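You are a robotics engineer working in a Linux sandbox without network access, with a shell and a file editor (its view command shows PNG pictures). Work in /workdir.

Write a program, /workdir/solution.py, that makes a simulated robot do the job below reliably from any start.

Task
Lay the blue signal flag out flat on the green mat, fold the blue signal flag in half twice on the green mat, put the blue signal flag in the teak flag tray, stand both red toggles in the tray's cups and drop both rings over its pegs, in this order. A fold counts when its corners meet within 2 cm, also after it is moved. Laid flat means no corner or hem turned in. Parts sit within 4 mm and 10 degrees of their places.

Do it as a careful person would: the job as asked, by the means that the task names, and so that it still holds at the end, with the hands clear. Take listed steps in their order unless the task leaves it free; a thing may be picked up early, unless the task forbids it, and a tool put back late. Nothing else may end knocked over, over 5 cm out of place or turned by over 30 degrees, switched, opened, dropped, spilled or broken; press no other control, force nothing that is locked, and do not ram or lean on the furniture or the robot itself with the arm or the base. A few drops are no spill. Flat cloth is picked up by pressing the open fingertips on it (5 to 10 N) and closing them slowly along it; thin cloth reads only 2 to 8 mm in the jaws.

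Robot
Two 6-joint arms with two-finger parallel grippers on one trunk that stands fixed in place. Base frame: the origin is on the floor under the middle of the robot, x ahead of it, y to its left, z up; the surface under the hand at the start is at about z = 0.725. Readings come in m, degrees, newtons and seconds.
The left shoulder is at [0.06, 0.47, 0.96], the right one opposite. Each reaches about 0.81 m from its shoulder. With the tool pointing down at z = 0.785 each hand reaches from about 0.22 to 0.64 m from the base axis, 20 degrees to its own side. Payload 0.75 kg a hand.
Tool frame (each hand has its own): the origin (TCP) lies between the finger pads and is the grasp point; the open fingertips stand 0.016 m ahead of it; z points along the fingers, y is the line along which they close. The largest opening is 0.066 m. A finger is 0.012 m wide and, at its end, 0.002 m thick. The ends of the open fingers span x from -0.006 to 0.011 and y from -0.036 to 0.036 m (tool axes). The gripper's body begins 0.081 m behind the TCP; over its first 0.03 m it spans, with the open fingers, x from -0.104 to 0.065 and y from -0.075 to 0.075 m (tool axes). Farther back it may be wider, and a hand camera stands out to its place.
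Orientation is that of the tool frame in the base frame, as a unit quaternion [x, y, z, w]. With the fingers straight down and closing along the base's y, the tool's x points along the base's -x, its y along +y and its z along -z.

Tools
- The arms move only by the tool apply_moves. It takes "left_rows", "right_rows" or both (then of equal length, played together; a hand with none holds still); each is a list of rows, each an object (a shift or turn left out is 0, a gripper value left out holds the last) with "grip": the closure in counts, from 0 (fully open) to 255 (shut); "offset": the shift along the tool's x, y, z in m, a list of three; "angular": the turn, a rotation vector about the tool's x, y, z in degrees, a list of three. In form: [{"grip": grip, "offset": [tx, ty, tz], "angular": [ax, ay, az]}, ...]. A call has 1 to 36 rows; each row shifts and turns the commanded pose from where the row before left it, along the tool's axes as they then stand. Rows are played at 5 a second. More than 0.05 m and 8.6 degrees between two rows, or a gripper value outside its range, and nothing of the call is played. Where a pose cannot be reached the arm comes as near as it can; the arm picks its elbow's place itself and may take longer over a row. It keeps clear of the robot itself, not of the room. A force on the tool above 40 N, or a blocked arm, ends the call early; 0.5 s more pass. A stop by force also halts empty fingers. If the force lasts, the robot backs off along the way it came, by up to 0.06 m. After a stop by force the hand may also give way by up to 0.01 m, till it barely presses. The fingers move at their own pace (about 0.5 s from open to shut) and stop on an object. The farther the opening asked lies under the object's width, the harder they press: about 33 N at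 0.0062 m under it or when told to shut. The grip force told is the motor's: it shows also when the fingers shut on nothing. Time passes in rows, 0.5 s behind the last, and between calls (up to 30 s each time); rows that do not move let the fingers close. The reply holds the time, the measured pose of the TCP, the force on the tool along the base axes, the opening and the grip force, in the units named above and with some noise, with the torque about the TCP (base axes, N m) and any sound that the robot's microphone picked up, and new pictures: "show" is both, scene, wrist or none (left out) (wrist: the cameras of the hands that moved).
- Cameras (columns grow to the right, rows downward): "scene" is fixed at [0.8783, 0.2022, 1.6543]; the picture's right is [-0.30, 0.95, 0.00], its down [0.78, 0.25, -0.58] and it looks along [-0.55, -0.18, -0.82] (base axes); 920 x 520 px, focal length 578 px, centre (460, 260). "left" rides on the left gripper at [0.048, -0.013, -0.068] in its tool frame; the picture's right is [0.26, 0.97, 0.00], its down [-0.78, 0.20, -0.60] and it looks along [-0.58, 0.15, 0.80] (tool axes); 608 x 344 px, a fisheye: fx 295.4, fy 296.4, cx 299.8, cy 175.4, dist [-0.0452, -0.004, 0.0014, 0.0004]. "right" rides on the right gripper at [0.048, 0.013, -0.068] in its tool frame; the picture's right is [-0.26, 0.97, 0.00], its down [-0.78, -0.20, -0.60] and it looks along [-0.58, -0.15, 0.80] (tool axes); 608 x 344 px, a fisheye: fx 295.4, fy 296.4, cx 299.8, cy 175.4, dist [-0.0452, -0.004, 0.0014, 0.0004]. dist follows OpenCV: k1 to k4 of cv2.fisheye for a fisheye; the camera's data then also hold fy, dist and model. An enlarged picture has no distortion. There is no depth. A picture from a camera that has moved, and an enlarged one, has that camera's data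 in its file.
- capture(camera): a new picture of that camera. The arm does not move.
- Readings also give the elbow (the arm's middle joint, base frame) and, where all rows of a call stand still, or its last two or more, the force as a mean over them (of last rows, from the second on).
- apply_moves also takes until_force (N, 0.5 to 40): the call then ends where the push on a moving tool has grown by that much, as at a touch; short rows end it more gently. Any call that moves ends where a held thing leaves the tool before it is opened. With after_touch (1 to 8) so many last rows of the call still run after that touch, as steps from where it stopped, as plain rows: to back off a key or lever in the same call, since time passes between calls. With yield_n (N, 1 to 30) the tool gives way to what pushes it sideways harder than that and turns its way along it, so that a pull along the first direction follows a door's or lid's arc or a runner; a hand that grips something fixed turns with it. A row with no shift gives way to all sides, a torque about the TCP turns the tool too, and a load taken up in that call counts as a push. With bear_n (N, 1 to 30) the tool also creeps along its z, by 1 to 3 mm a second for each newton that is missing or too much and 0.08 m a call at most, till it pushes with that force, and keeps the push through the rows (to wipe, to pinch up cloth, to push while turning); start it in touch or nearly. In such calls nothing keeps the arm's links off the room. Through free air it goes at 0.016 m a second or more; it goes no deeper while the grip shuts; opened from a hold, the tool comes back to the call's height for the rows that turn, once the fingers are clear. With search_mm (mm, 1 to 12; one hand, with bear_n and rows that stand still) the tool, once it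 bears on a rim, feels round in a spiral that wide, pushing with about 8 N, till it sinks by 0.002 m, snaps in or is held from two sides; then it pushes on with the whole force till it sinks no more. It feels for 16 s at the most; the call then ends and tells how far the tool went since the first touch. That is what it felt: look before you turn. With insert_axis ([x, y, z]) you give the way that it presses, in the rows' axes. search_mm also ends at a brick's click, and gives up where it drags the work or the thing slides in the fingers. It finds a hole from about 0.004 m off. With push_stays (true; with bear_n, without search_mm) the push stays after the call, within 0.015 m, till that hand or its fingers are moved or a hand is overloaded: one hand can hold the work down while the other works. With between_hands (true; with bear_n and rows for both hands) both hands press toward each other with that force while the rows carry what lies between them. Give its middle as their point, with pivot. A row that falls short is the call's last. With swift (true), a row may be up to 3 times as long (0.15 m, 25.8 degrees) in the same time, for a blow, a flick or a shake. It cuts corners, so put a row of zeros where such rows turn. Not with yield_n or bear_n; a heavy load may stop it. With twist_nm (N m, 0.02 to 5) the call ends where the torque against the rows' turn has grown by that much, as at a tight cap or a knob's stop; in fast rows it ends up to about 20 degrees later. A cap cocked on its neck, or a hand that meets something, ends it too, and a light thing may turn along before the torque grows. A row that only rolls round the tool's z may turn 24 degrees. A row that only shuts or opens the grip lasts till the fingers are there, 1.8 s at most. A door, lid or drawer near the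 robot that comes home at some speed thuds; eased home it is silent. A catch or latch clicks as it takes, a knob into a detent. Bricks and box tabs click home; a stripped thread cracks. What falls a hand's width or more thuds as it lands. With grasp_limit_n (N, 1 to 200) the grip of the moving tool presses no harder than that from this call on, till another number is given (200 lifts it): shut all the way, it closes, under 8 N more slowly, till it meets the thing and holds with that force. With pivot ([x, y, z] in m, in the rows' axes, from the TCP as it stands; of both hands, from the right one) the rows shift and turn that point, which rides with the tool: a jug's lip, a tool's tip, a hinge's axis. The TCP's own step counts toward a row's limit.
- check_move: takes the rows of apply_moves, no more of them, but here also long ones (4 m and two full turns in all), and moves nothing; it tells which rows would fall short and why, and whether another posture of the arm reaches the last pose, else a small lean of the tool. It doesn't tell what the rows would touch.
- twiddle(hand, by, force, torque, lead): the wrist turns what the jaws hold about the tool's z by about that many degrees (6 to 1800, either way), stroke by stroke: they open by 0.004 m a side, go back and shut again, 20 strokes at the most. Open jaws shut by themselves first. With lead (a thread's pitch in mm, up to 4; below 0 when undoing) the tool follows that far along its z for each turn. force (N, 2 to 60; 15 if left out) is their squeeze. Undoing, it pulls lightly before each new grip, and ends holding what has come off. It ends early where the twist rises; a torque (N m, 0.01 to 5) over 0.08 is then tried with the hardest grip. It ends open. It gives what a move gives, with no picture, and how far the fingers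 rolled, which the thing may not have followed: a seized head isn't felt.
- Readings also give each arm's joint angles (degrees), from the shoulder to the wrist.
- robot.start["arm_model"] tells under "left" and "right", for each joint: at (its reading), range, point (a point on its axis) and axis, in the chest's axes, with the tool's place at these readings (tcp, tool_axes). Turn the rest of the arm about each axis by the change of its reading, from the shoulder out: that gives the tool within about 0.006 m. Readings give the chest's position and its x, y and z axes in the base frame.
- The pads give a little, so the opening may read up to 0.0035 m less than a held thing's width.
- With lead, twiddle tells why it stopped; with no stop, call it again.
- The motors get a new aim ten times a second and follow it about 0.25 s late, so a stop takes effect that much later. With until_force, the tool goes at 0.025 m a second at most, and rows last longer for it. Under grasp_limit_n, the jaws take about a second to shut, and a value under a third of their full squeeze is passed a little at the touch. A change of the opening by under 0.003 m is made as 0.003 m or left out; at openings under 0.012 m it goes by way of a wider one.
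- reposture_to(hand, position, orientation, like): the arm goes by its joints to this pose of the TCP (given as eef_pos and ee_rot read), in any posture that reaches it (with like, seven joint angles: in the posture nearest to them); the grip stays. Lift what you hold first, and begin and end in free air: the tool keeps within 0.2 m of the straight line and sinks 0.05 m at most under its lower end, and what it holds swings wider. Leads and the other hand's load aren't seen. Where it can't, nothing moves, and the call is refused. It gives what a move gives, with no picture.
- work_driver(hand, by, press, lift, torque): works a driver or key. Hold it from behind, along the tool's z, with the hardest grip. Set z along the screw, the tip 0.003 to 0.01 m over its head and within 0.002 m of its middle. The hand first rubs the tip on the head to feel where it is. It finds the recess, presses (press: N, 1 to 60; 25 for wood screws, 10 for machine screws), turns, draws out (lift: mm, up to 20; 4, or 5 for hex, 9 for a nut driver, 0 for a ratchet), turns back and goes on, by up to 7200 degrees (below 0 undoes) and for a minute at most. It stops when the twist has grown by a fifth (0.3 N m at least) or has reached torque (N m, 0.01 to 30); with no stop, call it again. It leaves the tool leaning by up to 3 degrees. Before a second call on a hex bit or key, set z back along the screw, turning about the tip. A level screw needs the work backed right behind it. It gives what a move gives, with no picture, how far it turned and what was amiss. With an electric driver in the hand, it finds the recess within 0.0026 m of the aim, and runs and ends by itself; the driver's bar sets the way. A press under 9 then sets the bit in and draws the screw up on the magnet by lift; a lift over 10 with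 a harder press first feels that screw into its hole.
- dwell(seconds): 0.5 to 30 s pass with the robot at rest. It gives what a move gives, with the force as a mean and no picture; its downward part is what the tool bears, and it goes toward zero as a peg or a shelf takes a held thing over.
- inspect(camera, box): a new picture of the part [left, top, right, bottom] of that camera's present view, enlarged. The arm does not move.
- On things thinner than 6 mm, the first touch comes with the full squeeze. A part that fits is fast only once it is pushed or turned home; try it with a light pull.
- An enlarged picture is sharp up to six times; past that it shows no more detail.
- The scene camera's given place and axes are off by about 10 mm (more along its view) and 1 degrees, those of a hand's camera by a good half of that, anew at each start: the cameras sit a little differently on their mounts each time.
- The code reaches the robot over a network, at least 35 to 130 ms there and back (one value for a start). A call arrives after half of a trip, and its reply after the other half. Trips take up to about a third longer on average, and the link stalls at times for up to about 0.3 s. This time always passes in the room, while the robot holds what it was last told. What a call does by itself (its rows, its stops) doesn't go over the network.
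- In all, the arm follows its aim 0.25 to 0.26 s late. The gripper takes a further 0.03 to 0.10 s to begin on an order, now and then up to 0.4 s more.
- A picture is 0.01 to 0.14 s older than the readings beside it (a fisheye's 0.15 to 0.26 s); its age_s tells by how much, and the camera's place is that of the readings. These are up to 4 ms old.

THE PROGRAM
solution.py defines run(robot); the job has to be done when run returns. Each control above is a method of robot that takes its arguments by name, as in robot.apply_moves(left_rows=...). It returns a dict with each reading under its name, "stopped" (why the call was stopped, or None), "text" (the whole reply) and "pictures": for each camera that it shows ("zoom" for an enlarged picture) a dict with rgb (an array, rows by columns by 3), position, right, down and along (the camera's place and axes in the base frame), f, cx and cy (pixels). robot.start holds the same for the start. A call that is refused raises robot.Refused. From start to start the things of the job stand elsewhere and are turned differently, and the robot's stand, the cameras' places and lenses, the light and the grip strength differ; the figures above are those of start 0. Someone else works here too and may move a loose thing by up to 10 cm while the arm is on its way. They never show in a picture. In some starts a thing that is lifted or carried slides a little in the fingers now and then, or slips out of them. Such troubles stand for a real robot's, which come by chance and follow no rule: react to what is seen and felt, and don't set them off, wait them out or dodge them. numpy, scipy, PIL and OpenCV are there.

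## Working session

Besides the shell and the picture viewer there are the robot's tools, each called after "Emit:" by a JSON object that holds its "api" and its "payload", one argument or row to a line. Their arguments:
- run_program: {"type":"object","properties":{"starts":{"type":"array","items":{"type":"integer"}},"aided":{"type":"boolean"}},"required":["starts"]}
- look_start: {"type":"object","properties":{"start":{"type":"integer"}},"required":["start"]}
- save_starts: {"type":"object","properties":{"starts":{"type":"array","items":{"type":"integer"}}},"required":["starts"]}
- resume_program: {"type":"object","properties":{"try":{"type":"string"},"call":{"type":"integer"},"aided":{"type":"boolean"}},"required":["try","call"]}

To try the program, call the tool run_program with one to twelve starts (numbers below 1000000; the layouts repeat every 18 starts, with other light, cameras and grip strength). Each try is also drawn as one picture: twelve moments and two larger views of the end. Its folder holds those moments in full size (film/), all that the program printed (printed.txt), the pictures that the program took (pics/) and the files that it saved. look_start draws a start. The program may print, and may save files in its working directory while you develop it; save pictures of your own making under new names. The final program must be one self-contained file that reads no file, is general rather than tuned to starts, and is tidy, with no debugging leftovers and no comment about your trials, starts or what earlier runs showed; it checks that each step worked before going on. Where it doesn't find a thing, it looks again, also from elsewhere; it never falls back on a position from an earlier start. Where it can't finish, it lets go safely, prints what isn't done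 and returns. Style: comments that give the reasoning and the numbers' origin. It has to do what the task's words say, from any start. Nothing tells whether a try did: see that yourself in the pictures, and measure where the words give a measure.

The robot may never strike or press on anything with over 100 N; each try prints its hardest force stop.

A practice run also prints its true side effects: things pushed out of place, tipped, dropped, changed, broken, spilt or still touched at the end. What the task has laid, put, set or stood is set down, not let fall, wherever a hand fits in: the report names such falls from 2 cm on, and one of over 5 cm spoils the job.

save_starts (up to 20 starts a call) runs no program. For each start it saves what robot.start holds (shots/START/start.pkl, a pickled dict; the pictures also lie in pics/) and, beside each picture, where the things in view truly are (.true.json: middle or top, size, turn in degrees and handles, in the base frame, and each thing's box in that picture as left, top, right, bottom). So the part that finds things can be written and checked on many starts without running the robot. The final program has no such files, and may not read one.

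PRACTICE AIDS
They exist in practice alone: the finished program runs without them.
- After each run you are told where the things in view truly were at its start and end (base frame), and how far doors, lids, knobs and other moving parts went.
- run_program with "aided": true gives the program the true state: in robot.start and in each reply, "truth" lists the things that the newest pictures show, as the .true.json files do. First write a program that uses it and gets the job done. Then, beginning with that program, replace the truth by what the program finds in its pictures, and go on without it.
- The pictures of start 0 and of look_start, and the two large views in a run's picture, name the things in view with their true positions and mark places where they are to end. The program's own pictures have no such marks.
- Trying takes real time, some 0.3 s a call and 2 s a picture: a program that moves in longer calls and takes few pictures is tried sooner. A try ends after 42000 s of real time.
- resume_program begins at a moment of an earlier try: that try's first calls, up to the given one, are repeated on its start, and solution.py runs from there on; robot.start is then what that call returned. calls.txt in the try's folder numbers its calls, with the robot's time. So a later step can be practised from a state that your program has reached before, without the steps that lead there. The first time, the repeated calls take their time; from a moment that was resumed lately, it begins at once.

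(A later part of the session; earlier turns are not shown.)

```bash
cd /workdir; cat src/00_head.py src/10_geom.py src/20_arm.py src/25_clear.py
```

```text
"""Spread and fold the signal flag, stow it in the tray, then stow toggles and rings."""
import itertools

import cv2
import numpy as np
from scipy import ndimage
from scipy.optimize import least_squares
from scipy.spatial.transform import Rotation

TABLE = 0.725                      # height of the table top, from the job sheet
MAT = np.array([0.38, 0.46])       # the green mat, measured: depth and width
TIP = 0.016                        # the fingertips stand this far ahead of the TCP
JAW = 0.066                        # largest opening
UP = np.array([0.0, 0.0, 1.0])


class Trouble(Exception):
    """A step did not work and the program has no further way to try it."""
# ---------------------------------------------------------------- geometry

def unit(v):
    v = np.asarray(v, float)
    return v / (np.linalg.norm(v, axis=-1, keepdims=True) + 1e-12)


def turn(rotvec):
    return cv2.Rodrigues(np.asarray(rotvec, float))[0]


def rotvec(R):
    return Rotation.from_matrix(R).as_rotvec()


def frame(R, p):
    T = np.eye(4)
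    T[:3, :3], T[:3, 3] = R, p
    return T


def inverse(T):
    return frame(T[:3, :3].T, -T[:3, :3].T @ T[:3, 3])


def apply(T, points):
    return np.asarray(points, float) @ T[:3, :3].T + T[:3, 3]


def nudge(six):
    """A small rigid motion: rotation vector, then shift."""
    return frame(turn(six[:3]), six[3:])


def shifted(T, shift):
    return frame(T[:3, :3], T[:3, 3] + shift)


def lifted(poses, height):
    return {arm: shifted(T, UP * height) for arm, T in poses.items()}


def between(A, B, s):
    """The pose a share s of the way from A to B."""
    R = A[:3, :3] @ turn(s * rotvec(A[:3, :3].T @ B[:3, :3]))
    return frame(R, (1 - s) * A[:3, 3] + s * B[:3, 3])


def heading(degrees):
    a = np.radians(degrees)
    return np.array([np.cos(a), np.sin(a), 0.0])


def bearing(v):
    return np.degrees(np.arctan2(v[1], v[0]))


def wrapped(degrees, period=360.0):
    return (degrees + period / 2) % period - period / 2


def first_good(values, good):
    """The first of the values that is good, or else the last."""
    return next((v for v in values if good(v)), values[-1])


def at(xy, z):
    return np.array([xy[0], xy[1], z], float)


def attitude(yaw, lean=0.0, roll=0.0):
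    """Tool axes for fingers that point down and lean toward the bearing yaw.

    The jaws close square to that bearing, and the hand camera looks along it.
    """
    fingers_down = np.diag([-1.0, 1.0, -1.0])
    return Rotation.from_euler("ZYX", [yaw, -lean, roll], degrees=True).as_matrix() @ fingers_down


def lean_of(R):
    """By how many degrees the fingers point off the plumb line."""
    return np.degrees(np.arctan2(np.hypot(*R[:2, 2]), -R[2, 2]))


def tips_at(point, R):
    """The tool pose that puts the middle of the fingertips on a point."""
    return frame(R, np.asarray(point, float) - TIP * R[:, 2])


def tips_of(T):
    return T[:3, 3] + TIP * T[:3, 2]


# ---------------------------------------------------------------- pictures

class View:
    """A picture with its lens and the camera's calibrated pose."""

    def __init__(self, picture, owner, joints=None):
        self.rgb = (np.asarray(picture["rgb"]) * owner.balance).astype(np.float32)
        self.focal = np.array([picture["f"], picture.get("fy", picture["f"])])
        self.centre = np.array([picture["cx"], picture["cy"]]) - 0.5
        self.dist = picture["dist"] if picture.get("model") == "fisheye" else None
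        u, _, v = np.linalg.svd(np.array([picture[k] for k in ("right", "down", "along")]).T)
        self.told = frame(u @ v, picture["position"])
        self.owner, self.joints = owner, joints
        self.place()

    def place(self):
        self.pose = self.owner.camera_pose(self.told, self.joints)
        self.eye = self.pose[:3, 3]

    def _bend(self, angle):
        return 1 + sum(k * angle ** (2 * i + 2) for i, k in enumerate(self.dist))

    def own_rays(self, pixels):
        xy = (np.asarray(pixels, float) - self.centre) / self.focal
        if self.dist is None:
            return unit(np.concatenate([xy, np.ones_like(xy[..., :1])], -1))
        angle = bent = np.linalg.norm(xy, axis=-1, keepdims=True)
        for _ in range(8):
            angle = bent / self._bend(angle)
        return np.concatenate([unit(xy) * np.sin(angle), np.cos(angle)], -1)

    def rays(self, pixels):
        return self.own_rays(pixels) @ self.pose[:3, :3].T

    def on_level(self, pixels, z):
        d = self.rays(pixels)
        return self.eye + d * (z - self.eye[2]) / np.minimum(d[..., 2:], -1e-3)

    def pixels(self, points):
        c = apply(inverse(self.pose), points)
        if self.dist is None:
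            return c[..., :2] / np.maximum(c[..., 2:], 1e-3) * self.focal + self.centre
        angle = np.arctan2(np.linalg.norm(c[..., :2], axis=-1, keepdims=True), c[..., 2:])
        return unit(c[..., :2]) * angle * self._bend(angle) * self.focal + self.centre

    def shows(self, points, margin=0):
        p = self.pixels(points)
        size = np.array(self.rgb.shape[1::-1])
        return np.all((p >= margin) & (p <= size - 1 - margin), axis=-1)


class Plan:
    """A picture redrawn as seen from straight above, on the level z."""

    def __init__(self, view, middle, half, z, step=0.001):
        self.step, self.z = step, z
        self.origin = np.asarray(middle[:2], float) - half
        n = np.round(2 * np.broadcast_to(half, 2) / step).astype(int) + 1
        grid = np.stack(np.meshgrid(np.arange(n[0]), np.arange(n[1])), -1)
        self.points = self.world(grid)
        p = view.pixels(self.points).astype(np.float32)
        self.rgb = cv2.remap(view.rgb, p[..., 0], p[..., 1], cv2.INTER_LINEAR)

    def world(self, cells):
        xy = np.asarray(cells, float) * self.step + self.origin
        return np.concatenate([xy, np.full_like(xy[..., :1], self.z)], -1)

    def cells(self, points):
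        return (np.asarray(points, float)[..., :2] - self.origin) / self.step


def sample(image, pixels):
    """Bilinear values of an image at pixel positions."""
    where = [pixels[..., 1], pixels[..., 0]]
    if image.ndim == 2:
        return ndimage.map_coordinates(image, where, order=1, mode="nearest")
    return np.stack([sample(image[..., k], pixels) for k in range(image.shape[2])], -1)


def smooth(rgb, sigma=1.0):
    return cv2.GaussianBlur(rgb.astype(np.float32), (0, 0), sigma)


def edges(grey, least):
    """Sub-pixel edge points of a smooth image, with normals toward the brighter side."""
    gx, gy = cv2.Sobel(grey, cv2.CV_32F, 1, 0) / 8, cv2.Sobel(grey, cv2.CV_32F, 0, 1) / 8
    slope = np.hypot(gx, gy)
    v, u = np.nonzero(slope > least)
    p, n, here = np.c_[u, v].astype(float), unit(np.c_[gx[v, u], gy[v, u]]), slope[v, u]
    a, b = sample(slope, p - n), sample(slope, p + n)
    crest = (here >= a) & (here > b)
    p += n * (0.5 * (a - b) / np.minimum(a + b - 2 * here, -1e-6))[:, None]
    return p[crest], n[crest]


def blobs(mask, least=1):
    """The connected parts of a mask with at least so many pixels, largest first."""
    _, labels, stats, _ = cv2.connectedComponentsWithStats(mask.astype(np.uint8))
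    area = stats[:, cv2.CC_STAT_AREA]
    return [labels == i for i in np.argsort(-area) if i > 0 and area[i] >= least]


def disc(radius):
    return cv2.getStructuringElement(cv2.MORPH_ELLIPSE, (2 * radius + 1, 2 * radius + 1))


def opened(mask, radius):
    return cv2.morphologyEx(mask.astype(np.uint8), cv2.MORPH_OPEN, disc(radius)) > 0


def closed(mask, radius):
    return cv2.morphologyEx(mask.astype(np.uint8), cv2.MORPH_CLOSE, disc(radius)) > 0


def channels(rgb):
    return np.moveaxis(np.asarray(rgb, np.float32) + 1, -1, 0)


# Colours are told by ratios of the channels, which hold under any brightness.
def is_green(rgb):
    r, g, b = channels(rgb)
    return (g > 1.15 * r) & (g > 1.08 * b) & (g > 30)


def is_blue(rgb):
    r, g, b = channels(rgb)
    return (b > 1.9 * r) & (b > 1.5 * g) & (b > 40)


def is_white(rgb):
    """White cloth takes on a little of the colour of the mat or the tray under it."""
    r, g, b = channels(rgb)
    return (b > 0.72 * r) & (b < 1.25 * r) & (r > 0.93 * g) & (g > 0.4 * np.percentile(g, 99))


def is_red(rgb):
    r, g, b = channels(rgb)
    return (r > 2.0 * g) & (r > 1.8 * b) & (g < 1.45 * b + 6) & (r > 50)


def is_wood(rgb):
    r, g, b = channels(rgb)
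    return (r > 1.12 * g) & (g > 1.17 * b) & (r > 1.45 * b) & (r > 35)
# ---------------------------------------------------------------- arms and cameras

HAND = 0.2      # from the wrist's centre to the TCP, as in the arm model
# How far each joint trails its command through friction, measured in free air.
STICTION = np.radians([0.2, 1.0, 0.5, 0.25, 0.42, 0.35])
# The torque per radian of lead, from how far the hand gives under a known push.
STIFFNESS = np.array([200.0, 200.0, 170.0, 30.0, 45.0, 30.0])


class SceneCamera:
    name = "scene"

    def __init__(self):
        self.mount, self.balance = np.zeros(6), np.ones(3)

    def camera_pose(self, told, joints):
        return told @ nudge(self.mount)


class Arm:
    """One arm: its kinematics, its calibration and the pose last commanded.

    The readings come from the motors, so the true pose is that of joints which
    stand off by small constant angles. All callers work in true poses.
    """

    def __init__(self, name, start):
        self.name, self.side = name, 1 if name == "left" else -1
        model = start["arm_model"][name]
        self.real = [j for j, axis in enumerate(model["axis"]) if np.any(axis)]
        chest = frame(np.array(start["chest axes"]).T, start["chest position"])
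        self.axes = unit(np.array(model["axis"])[self.real] @ chest[:3, :3].T)
        self.points = apply(chest, np.array(model["point"])[self.real])
        self.zero = np.radians(model["at"])[self.real]
        self.limits = np.radians(model["range"])[self.real]
        u, _, v = np.linalg.svd(np.array(model["tool_axes"]).T)
        self.home = chest @ frame(u @ v, model["tcp"])
        self.shoulder = self.points[1]
        self.offsets, self.mount, self.balance = np.zeros(6), np.zeros(6), np.ones(3)
        self.joints = self.zero
        self.read(start)
        self.command, self.grip, self.push = self.joints, 0.0, np.zeros(3)

    def read(self, reply):
        def get(key):
            return reply[f"{self.name}_{key}"]
        self.told = frame(Rotation.from_quat(get("ee_rot")).as_matrix(), get("eef_pos"))
        # The pose is read more finely than the joint angles, so these are refined from it.
        self.joints = self.solve(self.told, np.radians(get("joint angles"))[self.real])[0]
        self.width, self.force = get("grip_width"), np.array(get("ft_force"))

    def chain(self, q):
        """Tool pose, joint axes and a point on each axis at the joint angles q."""
        T, axes, points = np.eye(4), [], []
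        for axis, point, angle in zip(self.axes, self.points, q - self.zero):
            axes.append(T[:3, :3] @ axis)
            points.append(T[:3, :3] @ point + T[:3, 3])
            R = turn(axis * angle)
            T = T @ frame(R, point - R @ point)
        return T @ self.home, np.array(axes), np.array(points)

    def solve(self, goal, q=None):
        """Joint angles for a tool pose by damped Newton steps, and whether they reach it."""
        q = np.array(self.joints if q is None else q)
        for _ in range(60):
            T, axes, points = self.chain(q)
            # The hand's length weighs turns against shifts.
            miss = np.r_[goal[:3, 3] - T[:3, 3], HAND * rotvec(goal[:3, :3] @ T[:3, :3].T)]
            if np.linalg.norm(miss) < 5e-5:
                return q, True
            J = np.c_[np.cross(axes, T[:3, 3] - points), HAND * axes].T
            step = np.linalg.solve(J.T @ J + 1e-5 * np.eye(6), J.T @ miss)
            q = np.clip(q + step * min(1, 0.3 / np.abs(step).max()), *self.limits.T)
        return q, False

    def posture(self, goal):
        """The usual joint angles (elbow up, wrist bent down) for a pose, or None."""
        azimuth = self.outward(goal[:3, 3] - HAND * goal[:3, 2])
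        roll = wrapped(bearing(goal[:3, 1]) - 90 - azimuth)
        for guess in (roll, roll - 360 * np.sign(roll)):
            q, reached = self.solve(goal, np.radians([-self.side * azimuth, 20, 100, 0, 60,
                                                      self.side * np.clip(guess, -170, 170)]))
            if reached and q[4] > 0:
                return q
        return None

    def error(self, q):
        """What turns a pose as read at the joint angles q into the true one."""
        return self.chain(q + self.offsets)[0] @ inverse(self.chain(q)[0])

    def camera_pose(self, told, joints):
        return self.error(joints) @ told @ nudge(self.mount)

    @property
    def pose(self):
        return self.chain(self.joints + self.offsets)[0]

    def outward(self, point):
        return bearing(np.asarray(point)[:2] - self.shoulder[:2])

    def stretch(self, goal):
        """Distance from shoulder to wrist; the arm is straight at 0.606 m."""
        return np.linalg.norm(goal[:3, 3] - HAND * goal[:3, 2] - self.shoulder)

    def line(self, goals, counts):
        """Joint angles (as read) along straight lines through true poses."""
        q, last, track = self.joints + self.offsets, self.pose, []
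        for goal, n in zip(goals, counts):
            for i in range(n):
                q = self.solve(between(last, goal, (i + 1) / n), q)[0]
                track.append(q - self.offsets)
            dbg('reach', self, goal, q)
            last = goal
        return track

    def bend(self, q, force):
        """The lead of each joint that makes the fingertips push with this force."""
        T, axes, points = self.chain(q)
        return np.cross(axes, tips_of(T) - points) @ force / STIFFNESS

    def commands(self, track, push):
        """Joint commands for a track: each joint is led by as much as friction holds it back.

        The push of the fingertips changes to the new one over the first rows.
        """
        lead = self.command - self.joints - self.bend(self.joints, self.push)
        last, out = self.joints, []
        for i, q in enumerate(track):
            lead = np.clip(lead + 6 * (q - last), -STICTION, STICTION)
            share = min(1, (i + 1) / min(len(track), 3))
            out.append(q + lead + self.bend(q, self.push + share * (push - self.push)))
            last = q
        self.push = push
        return out

    def reckon(self, track):
        """Correct the command, which the robot does not report, after a move in free air.

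        Pressing and stops shift it, but a joint that has just moved trails it by its stiction.
        """
        first = max(len(track) - 4, 0)
        asked, went = track[-1] - track[first], self.joints - track[first]
        moving = (np.abs(asked) > 1.5 * STICTION) | (first == 0) & (went * np.sign(asked) > 0.002)
        lead = np.clip(self.command - self.joints, -STICTION, STICTION)
        self.command = self.joints + np.where(moving, np.sign(asked) * STICTION, lead)


class Rig:
    """Both arms and the three cameras behind the robot's calls."""

    def __init__(self, robot):
        self.robot = robot
        self.left, self.right = self.arms = [Arm(n, robot.start) for n in ("left", "right")]
        self.scene = SceneCamera()
        self.reply = robot.start

    def other(self, arm):
        return self.right if arm is self.left else self.left

    def look(self, camera, box=None):
        if box is None:
            picture = self.robot.capture(camera=camera.name)["pictures"][camera.name]
        else:
            box = [int(round(b)) for b in box]
            picture = self.robot.inspect(camera=camera.name, box=box)["pictures"]["zoom"]
        return View(picture, camera, getattr(camera, "joints", None))

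    def play(self, commands, grips=None, **options):
        """Send each arm through its list of joint commands, one row each."""
        rows = {arm: [] for arm in commands}
        for k in range(len(next(iter(commands.values())))):
            ends = {arm: (arm.chain(arm.command)[0], arm.chain(c[k])[0]) for arm, c in commands.items()}
            # A row may shift by 0.05 m and turn by 8.6 degrees; swift ones by three times that.
            scale = 3 if options.get("swift") else 1
            n = max(count_rows(A, B, 0.049 * scale, 0.148 * scale) for A, B in ends.values())
            for arm, (A, B) in ends.items():
                arm.command = commands[arm][k]
                for i in range(n):
                    step = inverse(between(A, B, i / n)) @ between(A, B, (i + 1) / n)
                    rows[arm].append({"offset": step[:3, 3].round(6).tolist(),
                                      "angular": np.degrees(rotvec(step[:3, :3])).round(4).tolist()})
                    if grips and arm in grips:
                        arm.grip = rows[arm][-1]["grip"] = float(np.clip(grips[arm][k], 0, 255))
        for first in range(0, len(rows[arm]), 36):
            part = {a.name + "_rows": r[first:first + 36] for a, r in rows.items()}
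            self.reply = self.robot.apply_moves(**part, **options)
            for arm in self.arms:
                arm.read(self.reply)
            if self.reply["stopped"]:
                dbg('log', 'STOP', self.reply['t'], self.reply['stopped'][:70])
                for arm in commands:
                    arm.command = arm.joints
                break
        return self.reply

    def run(self, tracks, rest=0, free=True, jaws=None, push=None, **options):
        """Follow joint tracks, while the jaws go evenly to the given openings."""
        count = len(next(iter(tracks.values())))
        grips = {arm: np.linspace(arm.grip, 255 * (1 - width / JAW), count + 1)[1:]
                 for arm, width in (jaws or {}).items()}
        commands = {arm: arm.commands(track, push[arm] if push else np.zeros(3))
                    for arm, track in tracks.items()}
        starts = {arm: arm.joints for arm in tracks}
        reply = self.play({arm: c + c[-1:] * rest for arm, c in commands.items()},
                          {arm: np.r_[g, [g[-1]] * rest] for arm, g in grips.items()}, **options)
        if free and not push and not reply["stopped"] and "bear_n" not in options:
            for arm, track in tracks.items():
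                arm.reckon([starts[arm]] + track)
        return reply

    def move(self, paths, speed=0.15, **options):
        """Move on straight lines through true poses, the arms in step; speed is in m/s."""
        paths = {arm: p if isinstance(p, list) else [p] for arm, p in paths.items()}
        counts = np.max([[count_rows(A, B, speed / 5, 0.13) for A, B in zip([arm.pose] + p, p)]
                         for arm, p in paths.items()], axis=0)
        return self.run({arm: arm.line(p, counts) for arm, p in paths.items()}, **options)

    def travel(self, goals, height=0.08, **options):
        """Go up till all of each hand is so far above the table, across, and down to the goals."""
        def raised(T):
            lowest = min(apply(T, BODY_POINTS)[:, 2].min(), tips_of(T)[2] - 0.033 * abs(T[2, 1]))
            return shifted(T, UP * max(0.0, TABLE + height - lowest))
        ways = {arm: [arm.pose, raised(arm.pose), raised(goal), goal] for arm, goal in goals.items()}
        postures = {arm: arm.posture(way[2]) for arm, way in ways.items()}
        if any(q is None for q in postures.values()):
            raise Trouble("a place is out of reach")
        tracks = {arm: [arm.joints] for arm in goals}
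        for leg in range(3):
            count = max(count_rows(way[leg], way[leg + 1], 0.046, 0.135) for way in ways.values())
            if all(np.allclose(way[leg], way[leg + 1], atol=0.004) for way in ways.values()) and leg != 1:
                continue
            for arm, way in ways.items():
                q = first = tracks[arm][-1] + arm.offsets
                for share in np.arange(1, count + 1) / count:
                    T = between(way[leg], way[leg + 1], share)
                    if leg == 1:
                        # The joints choose the way round, so that none of them meets its stop.
                        q = first + share * (postures[arm] - first)
                        T[:3, :3] = arm.chain(q)[0][:3, :3]
                        T[0, 3] += max(0.0, 0.015 - platform_gap(T))
                    q = arm.solve(T, q)[0]
                    tracks[arm].append(q - arm.offsets)
        return self.run({arm: track[1:] for arm, track in tracks.items()}, **options)

    def peer(self, goals, height=0.08, **options):
        """Travel to these poses and return what each hand's camera sees there."""
        # The pictures are up to 0.26 s old, so the hands rest a moment first.
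        reply = self.travel(goals, height, rest=2, show="wrist", **options)
        return {arm: View(reply["pictures"][arm.name], arm, arm.joints) for arm in goals}

    def close_up(self, camera, view, points):
        """An enlarged picture round these points; view is the camera's present whole picture."""
        pixels, size = view.pixels(np.array(points)), np.array(view.rgb.shape[1::-1])
        low, high = np.clip(pixels.min(0), 0, size - 50), np.clip(pixels.max(0), 50, size)
        return self.look(camera, np.r_[low, np.maximum(high, low + 50)])

    def overhead(self, middle, half):
        """The scene camera's enlarged picture of the table so far round this middle."""
        whole = View(self.robot.start["pictures"]["scene"], self.scene)
        low, high = at(middle, TABLE) - at(half, 0), at(middle, TABLE) + at(half, 0)
        return self.close_up(self.scene, whole, box_corners(low, high))

    def home_in(self, goals, heights, force=10.0):
        """Come down over the goals by these heights; tells whether the way was free.

        Each step makes up for the last one's miss. Joints that keep turning one way
        are not held up by their stiction, so three steps mostly end within 1 mm;
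        if the hand is still too high, the last one is made again.
        """
        for step, height in enumerate(list(heights) + [heights[-1]] * 2):
            if step >= len(heights) and all(arm.pose[2, 3] < T[2, 3] + height + 0.0025 for arm, T in goals.items()):
                break
            reply = self.move(lifted(goals, height), 0.07)
            if reply["stopped"] or any(arm.force[2] > force for arm in goals):
                return False
        return True

    def hold(self, arms, rows, jaws=None, **options):
        """Stand still for so many rows, while the jaws go to the given openings."""
        grips = {arm: np.linspace(arm.grip, 255 * (1 - width / JAW), rows + 1)[1:]
                 for arm, width in (jaws or {}).items()}
        return self.play({arm: [arm.command] * rows for arm in arms}, grips, **options)


def count_rows(A, B, shift, twist):
    """How many rows lead from one pose to another within these steps."""
    return int(np.ceil(max(np.linalg.norm(B[:3, 3] - A[:3, 3]) / shift,
                           np.linalg.norm(rotvec(A[:3, :3].T @ B[:3, :3])) / twist, 1)))
# ---------------------------------------------------------------- reach and clearance

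REACH = 0.588                          # the longest stretch of an arm that still leaves it nimble
PLATFORM = np.array([0.18, 0.835])     # front and top of the robot's own platform, as pictured
# The hand as boxes (low corner, high corner) in tool axes, measured in pictures:
# rail, body and wrist, stalk, the box on it, and the camera.
HAND_BOXES = np.array([
    [[-0.028, -0.076, -0.100], [0.028, 0.076, -0.074]],
    [[-0.030, -0.028, -0.225], [0.030, 0.028, -0.074]],
    [[-0.070, -0.020, -0.140], [-0.030, 0.020, -0.100]],
    [[-0.110, -0.026, -0.138], [-0.064, 0.026, -0.094]],
    [[0.028, -0.026, -0.094], [0.063, 0.026, -0.066]]])
BODY_POINTS = np.array([low + share * (high - low) for low, high in HAND_BOXES
                        for share in itertools.product(np.linspace(0, 1, 4), repeat=3)])


def platform_gap(T):
    p = apply(T, BODY_POINTS)
    return np.maximum(p[:, 0] - PLATFORM[0], p[:, 2] - PLATFORM[1]).min()


def hand_gap(A, B):
    """The least distance between the bodies of two hands."""
    def one_way(T):
        p = apply(T, BODY_POINTS)[:, None]
        out = np.maximum(HAND_BOXES[:, 0] - p, p - HAND_BOXES[:, 1])
        return np.linalg.norm(np.maximum(out, 0), axis=-1).min()
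    return min(one_way(inverse(A) @ B), one_way(inverse(B) @ A))
```

```bash
cd /workdir; cat src/40_touch.py src/45_flag_sight.py src/50_tray.py src/90_run.py
```

```text
# ---------------------------------------------------------------- handling cloth

def tilted(R, way, degrees):
    """Tool axes turned so that the top of the hand leans the given way."""
    return turn(np.cross(UP, way) * np.radians(degrees)) @ R


def leaning(arm, points, yaw, least=0):
    """Tool axes that lean toward the bearing yaw just enough for the fingertips to reach the points."""
    return attitude(yaw, first_good(range(least, 38, 2), lambda lean: all(
        arm.stretch(tips_at(point, attitude(yaw, lean))) < REACH - 0.005 for point in points)))


def rolled(T, angle):
    """The pose with the line between its fingertips so many radians off level."""
    axis = unit(np.cross(T[:3, 1], UP))
    return tips_at(tips_of(T), turn(axis * (angle - np.arcsin(T[2, 1]))) @ T[:3, :3])


def resting(T):
    """The pose raised so that the lowest edge of leaning fingertips is where their middle was."""
    return shifted(T, -UP * min(x * T[2, 0] for x in (-0.0035, 0.0085)))


def press(rig, goals, force, openings, clear):
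    """Set the fingertips down on their goals, aiming from so far above, and bear on them."""
    goals = {arm: resting(T) for arm, T in goals.items()}
    rig.move(lifted(goals, clear + 0.02), 0.2, jaws=openings)
    rig.home_in(goals, (clear + 0.008, clear))
    rig.move(lifted(goals, 0.0005), 0.04, free=False)
    bear(rig, list(goals), force)


def bear(rig, arms, force):
    """Push straight down until each hand feels this force."""
    asked = {arm: force for arm in arms}
    for _ in range(4):
        rig.run({arm: [arm.joints] * 2 for arm in arms}, rest=1,
                push={arm: -UP * f for arm, f in asked.items()})
        # On the way down the joints' friction adds about 2 N to the reading.
        felt = {arm: arm.force[2] - 2.0 for arm in arms}
        if all(-0.2 < f / force - 1 < 0.7 for f in felt.values()):
            return
        asked = {arm: np.clip(asked[arm] + 0.5 * (force - felt[arm]), 0.6 * force, 1.6 * force)
                 for arm in arms}


def let_up(rig, arms):
    """Take the push off first, so that the fingertips rise without plucking at the cloth."""
    rig.run({arm: [arm.joints] * 2 for arm in arms}, push={arm: -UP for arm in arms})
    rig.move({arm: [shifted(arm.pose, UP * h) for h in (0.004, 0.008, 0.035)] for arm in arms}, 0.1)


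def levelling(arm, slope):
    """The command that gives the line between the fingertips this slope, by the wrist alone."""
    T, axes, _ = arm.chain(arm.joints + arm.offsets)
    step = np.linalg.solve(axes[3:].T, (slope - np.arcsin(T[2, 1])) * unit(np.cross(T[:3, 1], UP)))
    lead = step + STICTION[3:] * np.clip(step / 0.003, -1, 1)
    return np.r_[arm.command[:3], (arm.joints + arm.bend(arm.joints, arm.push))[3:] + lead]


def stroke(rig, goals, force, stages):
    """Slide the bearing fingertips through stages of openings; each stage lists those of its rows.

    Half a degree of slope would lift one fingertip off the cloth, so it is
    corrected between the stages.
    """
    slopes = {arm: np.arcsin(T[2, 1]) for arm, T in goals.items()}
    for stage in zip(*(stages[arm] for arm in goals)):
        for _ in range(3):
            reply = rig.play({arm: [levelling(arm, slopes[arm])] * len(stage[0]) for arm in goals},
                             {arm: 255 * (1 - np.array(w) / JAW) for arm, w in zip(goals, stage)})
            dbg('stroke', rig, goals, slopes)
            if not reply["stopped"]:
                break
            # Cloth that creeps under the pads can read as a slip, which ends the call and the push.
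            for arm in goals:
                arm.push = np.zeros(3)
            stage = [w[-1:] for w in stage]
            bear(rig, list(goals), force)


def closing(wide, narrow):
    """The stages for a slow stroke of the jaws; they take no smaller steps than 3 mm."""
    widths = np.linspace(wide, narrow, int((wide - narrow) / 0.0032) + 1)[1:]
    return [[wide]] + np.array_split(widths, min(4, len(widths) // 2))


def pinch(rig, goals, force, opening):
    """Shut the bearing fingers slowly; a ridge of cloth rises between them."""
    # The gripper takes no small steps at all under 12 mm.
    stroke(rig, goals, force, {arm: closing(opening, 0.013) + [[0, 0, 0]] for arm in goals})


def has_cloth(arms):
    """Empty jaws read no opening at all, a ridge of this cloth 1.5 mm and more."""
    return all(arm.width > 0.0006 for arm in arms)


def dipped(T, way, dip, opening):
    """The pose with the fingertip on the given side lower than the other one by dip."""
    return rolled(T, -dip / opening * np.sign(T[:3, 1] @ way))


def drag(rig, goals, force):
    """Slide the bearing fingertips to new places; the cloth goes with them."""
    def to_go(arm):
        return (tips_of(goals[arm]) - tips_of(arm.pose)) * [1, 1, 0]
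    # The cloth's friction on the mat is about half of the push.
    ways = {arm: to_go(arm) / (np.linalg.norm(to_go(arm)) + 0.004) for arm in goals}
    if rig.move({arm: tips_at(tips_of(arm.pose) + to_go(arm) - 0.01 * ways[arm], T[:3, :3])
                 for arm, T in goals.items()}, 0.05,
                push={arm: force * (0.5 * ways[arm] - UP) for arm in goals})["stopped"]:
        return
    dbg('aim', rig, goals)
    # The soft arms run on or lag by some millimetres, so the rest of the way is measured.
    steps = {arm: arm.solve(shifted(arm.pose, to_go(arm)), arm.joints + arm.offsets)[0]
             - arm.offsets - arm.joints for arm in goals}
    rig.play({arm: [arm.command + share * steps[arm] for share in (0.5, 1)] for arm in goals})
    dbg('aim', rig, goals)
# ---------------------------------------------------------------- seeing the flag

FLAG = np.array([0.300, 0.378])    # depth and width of the spread flag, measured
HOIST = 0.024                      # width of the white strip along its left hem
# The corners' order: near left, near right, far right, far left.
DIAGONALS = np.array([[-1, 1, 0], [-1, -1, 0], [1, -1, 0], [1, 1, 0]])


class Border:
    """Where the flag ends in a picture: points on the table, with outward normals.

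    White is much like the grey table, so it counts as flag only on a given mat;
    beyond that mat's edge the white strip is taken to lie left of the blue.
    """

    def __init__(self, view, middle, half, step, mat=None):
        plan = Plan(view, middle, half, TABLE + 0.001, step)
        rgb = smooth(plan.rgb)
        cloth, green = is_blue(rgb), is_green(rgb)
        if mat is not None and green.any():
            white = ~green & (rgb.min(2) > 0.95 * np.median(rgb[green, 1]))
            rows = round(HOIST / step)
            strip = cv2.dilate(opened(cloth, 1).astype(np.uint8), np.ones((rows, 1)), anchor=(0, rows - 1)) > 0
            cloth = closed(cloth | np.where(mat.covers(plan.points, 0.003), white, strip), 3)
        cloth = sum(blobs(opened(cloth, 1), 3e-4 / step ** 2), np.zeros(cloth.shape))
        p, n = edges(smooth(255 * cloth, 1.5), 20)
        inside, outside = (sample(rgb, p + n * d / step) for d in (0.005, -0.005))
        # Where the black robot lies outside, it only hides the flag.
        free = is_green(outside) | (outside[:, 0] > 0.6 * inside[:, 2])
        self.points = plan.world(p[free]) * [1, 1, 0] + TABLE * UP
        self.normals = np.c_[-n[free], np.zeros(free.sum())]
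        self.step = step

    def extreme(self, way):
        return self.points[np.argmax(self.points @ way)] if len(self.points) else None

    def bulge(self, point, out, aside=0.008):
        """How far beyond this point the border passes it, judged from so far to either side."""
        beyond, beside = (self.points - point) @ out, (self.points - point) @ np.cross(UP, out)
        near = (self.normals @ out > 0.5) & (np.abs(beside) < aside) & (np.abs(beyond) < 0.03)
        return np.median(beyond[near]) if near.any() else 0.0

    def hem(self, start, along, out, length, within):
        """The hem that runs about so from start, as (point, direction), or None."""
        s, d = (self.points - start) @ along, (self.points - start) @ out
        keep = (self.normals @ out > 0.85) & (s > 0.005) & (s < length) & (np.abs(d) < within)
        s, d = s[keep], d[keep]
        if len(s) < 5:
            return None
        # Of all slopes up to 11 degrees, take the line that has most points within 1.5 mm.
        offsets = np.sort(d - np.linspace(-0.2, 0.2, 21)[:, None] * s)
        votes = np.array([np.searchsorted(o, o + 0.003) - np.arange(len(o)) for o in offsets])
        i, j = np.unravel_index(np.argmax(votes), votes.shape)
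        on = np.abs(d - (i - 10) * 0.02 * s - offsets[i, j] - 0.0015) < 0.002
        if on.sum() * self.step < max(0.012, 0.2 * length):
            return None
        s, d = s[on], d[on]
        # A short piece tells little about the slope, which then stays as expected.
        slope = np.mean((s - s.mean()) * d) / (s.var() + 0.008 ** 2)
        return start + (d.mean() - slope * s.mean()) * out, unit(along + slope * out)


class Corner:
    """A corner of the flag, with the directions in which its side hem and cross hem leave it."""

    def __init__(self, point, along, inward):
        self.point, self.along, self.inward = at(point, TABLE), unit(along), unit(inward)

    def spot(self, along, inward, height=0.0):
        return self.point + along * self.along + inward * self.inward + height * UP

    def seen(self, view, within=0.025, lengths=(0.1, 0.1)):
        """This corner as the picture shows it, where the lines of its hems cross; or None.

        A curled tip misleads, so the lines are better than the tip itself.
        """
        strip = HOIST if self.inward[1] < 0 else 0.0
        border = Border(view, self.spot(0.04, 0.04 + strip), 0.1, 0.0007)
        start = self.spot(0, strip)
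        side = border.hem(start, self.along, -self.inward, lengths[0], within)
        cross = border.hem(start, self.inward, -self.along, lengths[1], within)
        if side is None or cross is None:
            return None
        steps = np.linalg.solve(np.c_[side[1], -cross[1]][:2], (cross[0] - side[0])[:2])
        return Corner(side[0] + steps[0] * side[1] - strip * cross[1], side[1], cross[1])


def corners_from(points):
    """The four corners of a quadrilateral, given as points in the usual order."""
    return [Corner(points[i], points[3 - i] - points[i], points[i ^ 1] - points[i]) for i in range(4)]


def rough_flag(rig, mat):
    """The flag's corners from the scene camera, as its farthest points along the diagonals."""
    border = Border(rig.look(rig.scene), (0.48, 0.0), np.array([0.29, 0.48]), 0.002, mat)
    if len(border.points) < 100:
        return None
    return corners_from([border.extreme(way) for way in DIAGONALS])


class Bundle:
    """The twice folded flag in a picture, about here.

    It has the points that its blue covers (none if it is not seen), the place of
    its open corners, and the way out from its middle to them.
    """

    def __init__(self, view, middle):
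        plan = Plan(view, middle, 0.24, TABLE + 0.012, 0.002)
        rgb = smooth(plan.rgb)
        blue = blobs(closed(opened(is_blue(rgb), 1) & view.shows(plan.points), 3), 1500)
        self.points, self.corner = plan.points[blue[0]] if blue else [], None
        if not blue:
            return
        self.middle = at(self.points.mean(0), TABLE)
        seams = blobs(closed(ndimage.binary_dilation(blue[0], iterations=5) & opened(is_white(rgb), 2), 2), 60)
        if seams:
            # The corners are at the far end of the strip, which lies left of the flag's white patch.
            seam = max((plan.points[part] for part in seams), key=lambda points: points[:, 1].mean())
            along = np.linalg.svd(seam - seam.mean(0), full_matrices=False)[2][0]
            along *= np.sign(along[0])
            self.corner = at(seam[np.argmax(seam @ along)] + 0.016 * np.cross(UP, along), TABLE)
            self.out = unit(unit(self.corner - self.middle) + heading(bearing(along) + 45))


def sharp_corners(plan, mask, span, out):
    """Where the outline of a mask turns sharply within so many mm to either side and points about this way."""
    found, n = [], round(span / plan.step)
    for contour in cv2.findContours(mask.astype(np.uint8), cv2.RETR_EXTERNAL, cv2.CHAIN_APPROX_NONE)[0]:
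        if len(contour) < 12 * n:
            continue
        points = plan.world(ndimage.gaussian_filter1d(contour[:, 0].astype(float), 1.0, axis=0, mode="wrap"))
        before, after = unit(points - np.roll(points, n, 0)), unit(np.roll(points, -n, 0) - points)
        sharpness = np.degrees(np.arctan2(0.05 - np.cross(before, after)[:, 2], np.sum(before * after, 1)))
        ways = unit(before - after)
        keep = (sharpness > 50) & (sharpness == ndimage.maximum_filter1d(sharpness, 2 * n + 1, mode="wrap"))
        found += [(p, w) for p, w in zip(points[keep], ways[keep]) if w @ out > 0.45]
    return found


def loose_corners(view, near, out):
    """The tips of the folded flag's corners near a point, as lists of the white and the blue ones.

    out is the way from the flag's middle to them. The white ones lie on top; a blue
    one shows only where it stands out from under them.
    """
    plan = Plan(view, near, 0.085, near[2] + 0.005, 0.0003)
    rgb = smooth(plan.rgb, 0.8)
    r, g, b = channels(rgb)
    clear = view.shows(plan.points, 1)
    white = opened(is_white(rgb) & clear, 2)
    # A thin tip is paler than the cloth beside it; so is the sheen on a finger, but that lies apart.
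    blue = (b > 1.15 * np.maximum(r, g)) & ndimage.binary_dilation(is_blue(rgb), iterations=10) & clear
    ground = (is_green(rgb) | is_wood(rgb)) & clear
    cloth = max(blobs(closed(white | blue, 2), 5000), key=lambda part: blue[part].sum(), default=blue)
    inner = ndimage.binary_erosion(clear, iterations=15)

    def share(mask, point):
        return sample(mask.astype(float), plan.cells([point]))[0]

    def tips(mask, span):
        return [(p, way) for p, way in sharp_corners(plan, mask, span, out) if share(inner, p) > 0.5]
    whites = [p for p, way in tips(closed(white & cloth, 3), 0.003)
              if share(ground | blue, p + 0.002 * way) > 0.5 and np.linalg.norm(p - near) < 0.04]
    blues = [p for p, way in tips(cloth, 0.002)
             if share(ground, p + 0.002 * way) > 0.5 and share(blue, p - 0.0012 * way) > 0.5]
    blunt = white & cloth & (np.linalg.norm(plan.points - near, axis=-1) < 0.04)
    if not blunt.any():
        return [], []
    # A tip that has been pressed blunt is still the white that lies farthest out.
    lead = max(whites or plan.points[blunt][::5], key=lambda p: p @ out)
    # All corners are about equally far from the flag's middle; what lies well behind is a ripple in a hem.
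    whites = [p for p in whites or [lead] if (lead - p) @ out < 0.012]
    blues = [p for p in blues if (lead - p) @ out < 0.017 + 0.35 * abs((lead - p) @ np.cross(UP, out))]
    return [[at(p, near[2]) for p in tips] for tips in (whites, blues)]
# ---------------------------------------------------------------- moving the tray

def resting_place(arm):
    """Out of the other hand's way and out of the scene camera's view of the mat."""
    return tips_at([0.29, arm.side * 0.36, TABLE + 0.16], attitude(0, 0))


def retire(rig, arms):
    away = {arm: resting_place(arm) for arm in arms
            if np.linalg.norm((arm.pose - resting_place(arm))[:3, 3]) > 0.02}
    if away:
        rig.travel(away)


def lookout(arm, target, distance, yaw, lean=0.0):
    """The pose from which the hand camera sees the target just clear of the fingertips."""
    sight = unit([-0.30, arm.side * 0.12, 0.95])
    for tilt in range(0, 40, 3):
        R = tilted(attitude(yaw, lean), -heading(arm.outward(target)), tilt)
        T = frame(R, target - R @ (sight * distance + [0.048, -arm.side * 0.013, -0.068]))
        if arm.stretch(T) < REACH - 0.02:
            break
    return T


class TrayKeeper:
    """Knows where the tray is, slides it aside for the work and brings it back afterwards."""

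    def __init__(self, rig):
        self.rig, self.tray = rig, None
        self.moved = np.zeros(3)       # by the robot; what others do to it is theirs to answer for

    def find(self, closely=True):
        """Look for the tray afresh, and refine what the scene camera shows by the right hand's."""
        rig, arm = self.rig, self.rig.right
        scene = rig.look(rig.scene)
        tray = rough_tray(scene) or self.tray
        if tray is None or closely:
            places = [(0.4, -0.33), (0.4, -0.45)] if tray is None else [tray.world([-0.03, 0, 0])] * 2
            for place, yaw in zip(places, (0, 60)):
                view = rig.peer({arm: lookout(arm, at(place, TABLE), 0.3, yaw, -5)}, jaws={arm: JAW})[arm]
                dbg('keep', rig, 'tray', view)
                guesses = filter(None, (tray, self.tray, rough_tray(view)))
                found = next(filter(None, (guess.seen(views) for guess in guesses
                                           for views in ([scene, view], [view]))), None)
                if found:
                    break
            else:
                raise Trouble("the tray is not to be found")
            tray = found
        self.tray = tray
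        dbg('tray', rig, tray)
        return tray

    def slide(self, change):
        """Take the tray by its right wall and change its place (x, y, turn) by so much."""
        rig, arm = self.rig, self.rig.right
        for _ in range(3):
            before = self.tray
            grasps = [tips_at(tray.world([0.02, -0.122, 0.016]), attitude(tray.yaw))
                      for tray in (before, Tray(before.place + change))]
            rig.travel({arm: shifted(grasps[0], UP * 0.03)}, jaws={arm: 0.03})
            rig.move({arm: grasps[0]}, 0.06)
            rig.hold([arm], 3, jaws={arm: 0})
            dbg('arm', rig, 'wall', arm)
            # The wall is 6 mm thick.
            if arm.width > 0.002:
                rig.move({arm: grasps[1]}, 0.07)
            dbg('arm', rig, 'slid', arm)
            rig.hold([arm], 2, jaws={arm: 0.024})
            self.tray = Tray(before.place + change)
            done = self.find().place - before.place
            self.moved, change = self.moved + done, change - done
            if np.linalg.norm(change[:2]) < 0.018 and abs(change[2]) < np.radians(12):
                return
        raise Trouble("the tray does not slide as it should")

    def make_room(self, near, right):
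        """Clear the flag's place, given by its near and right hems, and the way to the pegs."""
        corners = self.tray.world(Tray.BODY)
        rim = np.linspace(corners[:, None], corners[None], 12).reshape(-1, 3)
        # Beside the near corners the tilted right hand needs 75 mm, elsewhere 30 mm do.
        gaps = np.where(rim[:, 0] < near + 0.13, 0.075, 0.03)
        aside = min(0.0, np.min(right - gaps - rim[:, 1]))
        # Over a peg the hand camera has to stay 25 mm clear of the robot's platform.
        sockets = self.tray.world(np.vstack([Tray.CUPS, Tray.PEGS]))
        ahead = max(0.0, PLATFORM[0] + 0.088 - sockets[:, 0].min())
        if np.hypot(ahead, aside) > 0.008:
            self.slide(np.array([ahead, aside - 0.005 * (aside < 0), 0.0]))

    def put_back(self):
        if np.linalg.norm(self.moved[:2]) > 0.025 or abs(self.moved[2]) > np.radians(15):
            self.find()
            self.slide(-self.moved)
# ---------------------------------------------------------------- the job

STEPS = ["lay the flag flat and fold it twice", "put the flag in the tray", "stand the toggles in the cups",
         "drop the rings over the pegs", "slide the tray back to its place"]


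def job(rig):
    """Do the steps in their order; yields after each one that has been seen to hold."""
    mat, keeper = calibrate(rig), TrayKeeper(rig)
    dbg('calibrated', rig, mat)
    mover, places = PartMover(rig, keeper), [(Toggle, Tray.CUPS), (Ring, Tray.PEGS)]
    middle = fold_flag(rig, mat, keeper)
    yield
    stow_flag(rig, keeper, middle)
    dbg('shape', rig, 'STOWED')
    yield
    for kind, sockets in places:
        mover.stow(kind, sockets)
        yield
    keeper.put_back()
    # The parts are looked at once more after that ride, and put right if need be.
    for kind, sockets in places:
        mover.stow(kind, sockets)
    keeper.put_back()
    dbg('shape', rig, 'END')
    yield


def let_go_safely(rig):
    """Lower whatever a hand still holds until it touches, open, and take both hands clear."""
    for arm in rig.arms:
        if arm.grip > 250 and arm.width > 0.0006:
            down = at(tips_of(arm.pose), TABLE + 0.003) - tips_of(arm.pose)
            rig.move({arm: shifted(arm.pose, down)}, 0.05, free=False, until_force=8)
            rig.hold([arm], 2, jaws={arm: min(arm.width + 0.012, JAW)})
    retire(rig, rig.arms)


def run(robot):
    rig, undone = Rig(robot), list(STEPS)
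    try:
        for _ in job(rig):
            undone.pop(0)
    except (Trouble, robot.Refused) as trouble:
        print(f"Stopped: {trouble}.")
    print("Not done: " + "; ".join(undone) + "." if undone else "All done.")
    let_go_safely(rig)
```

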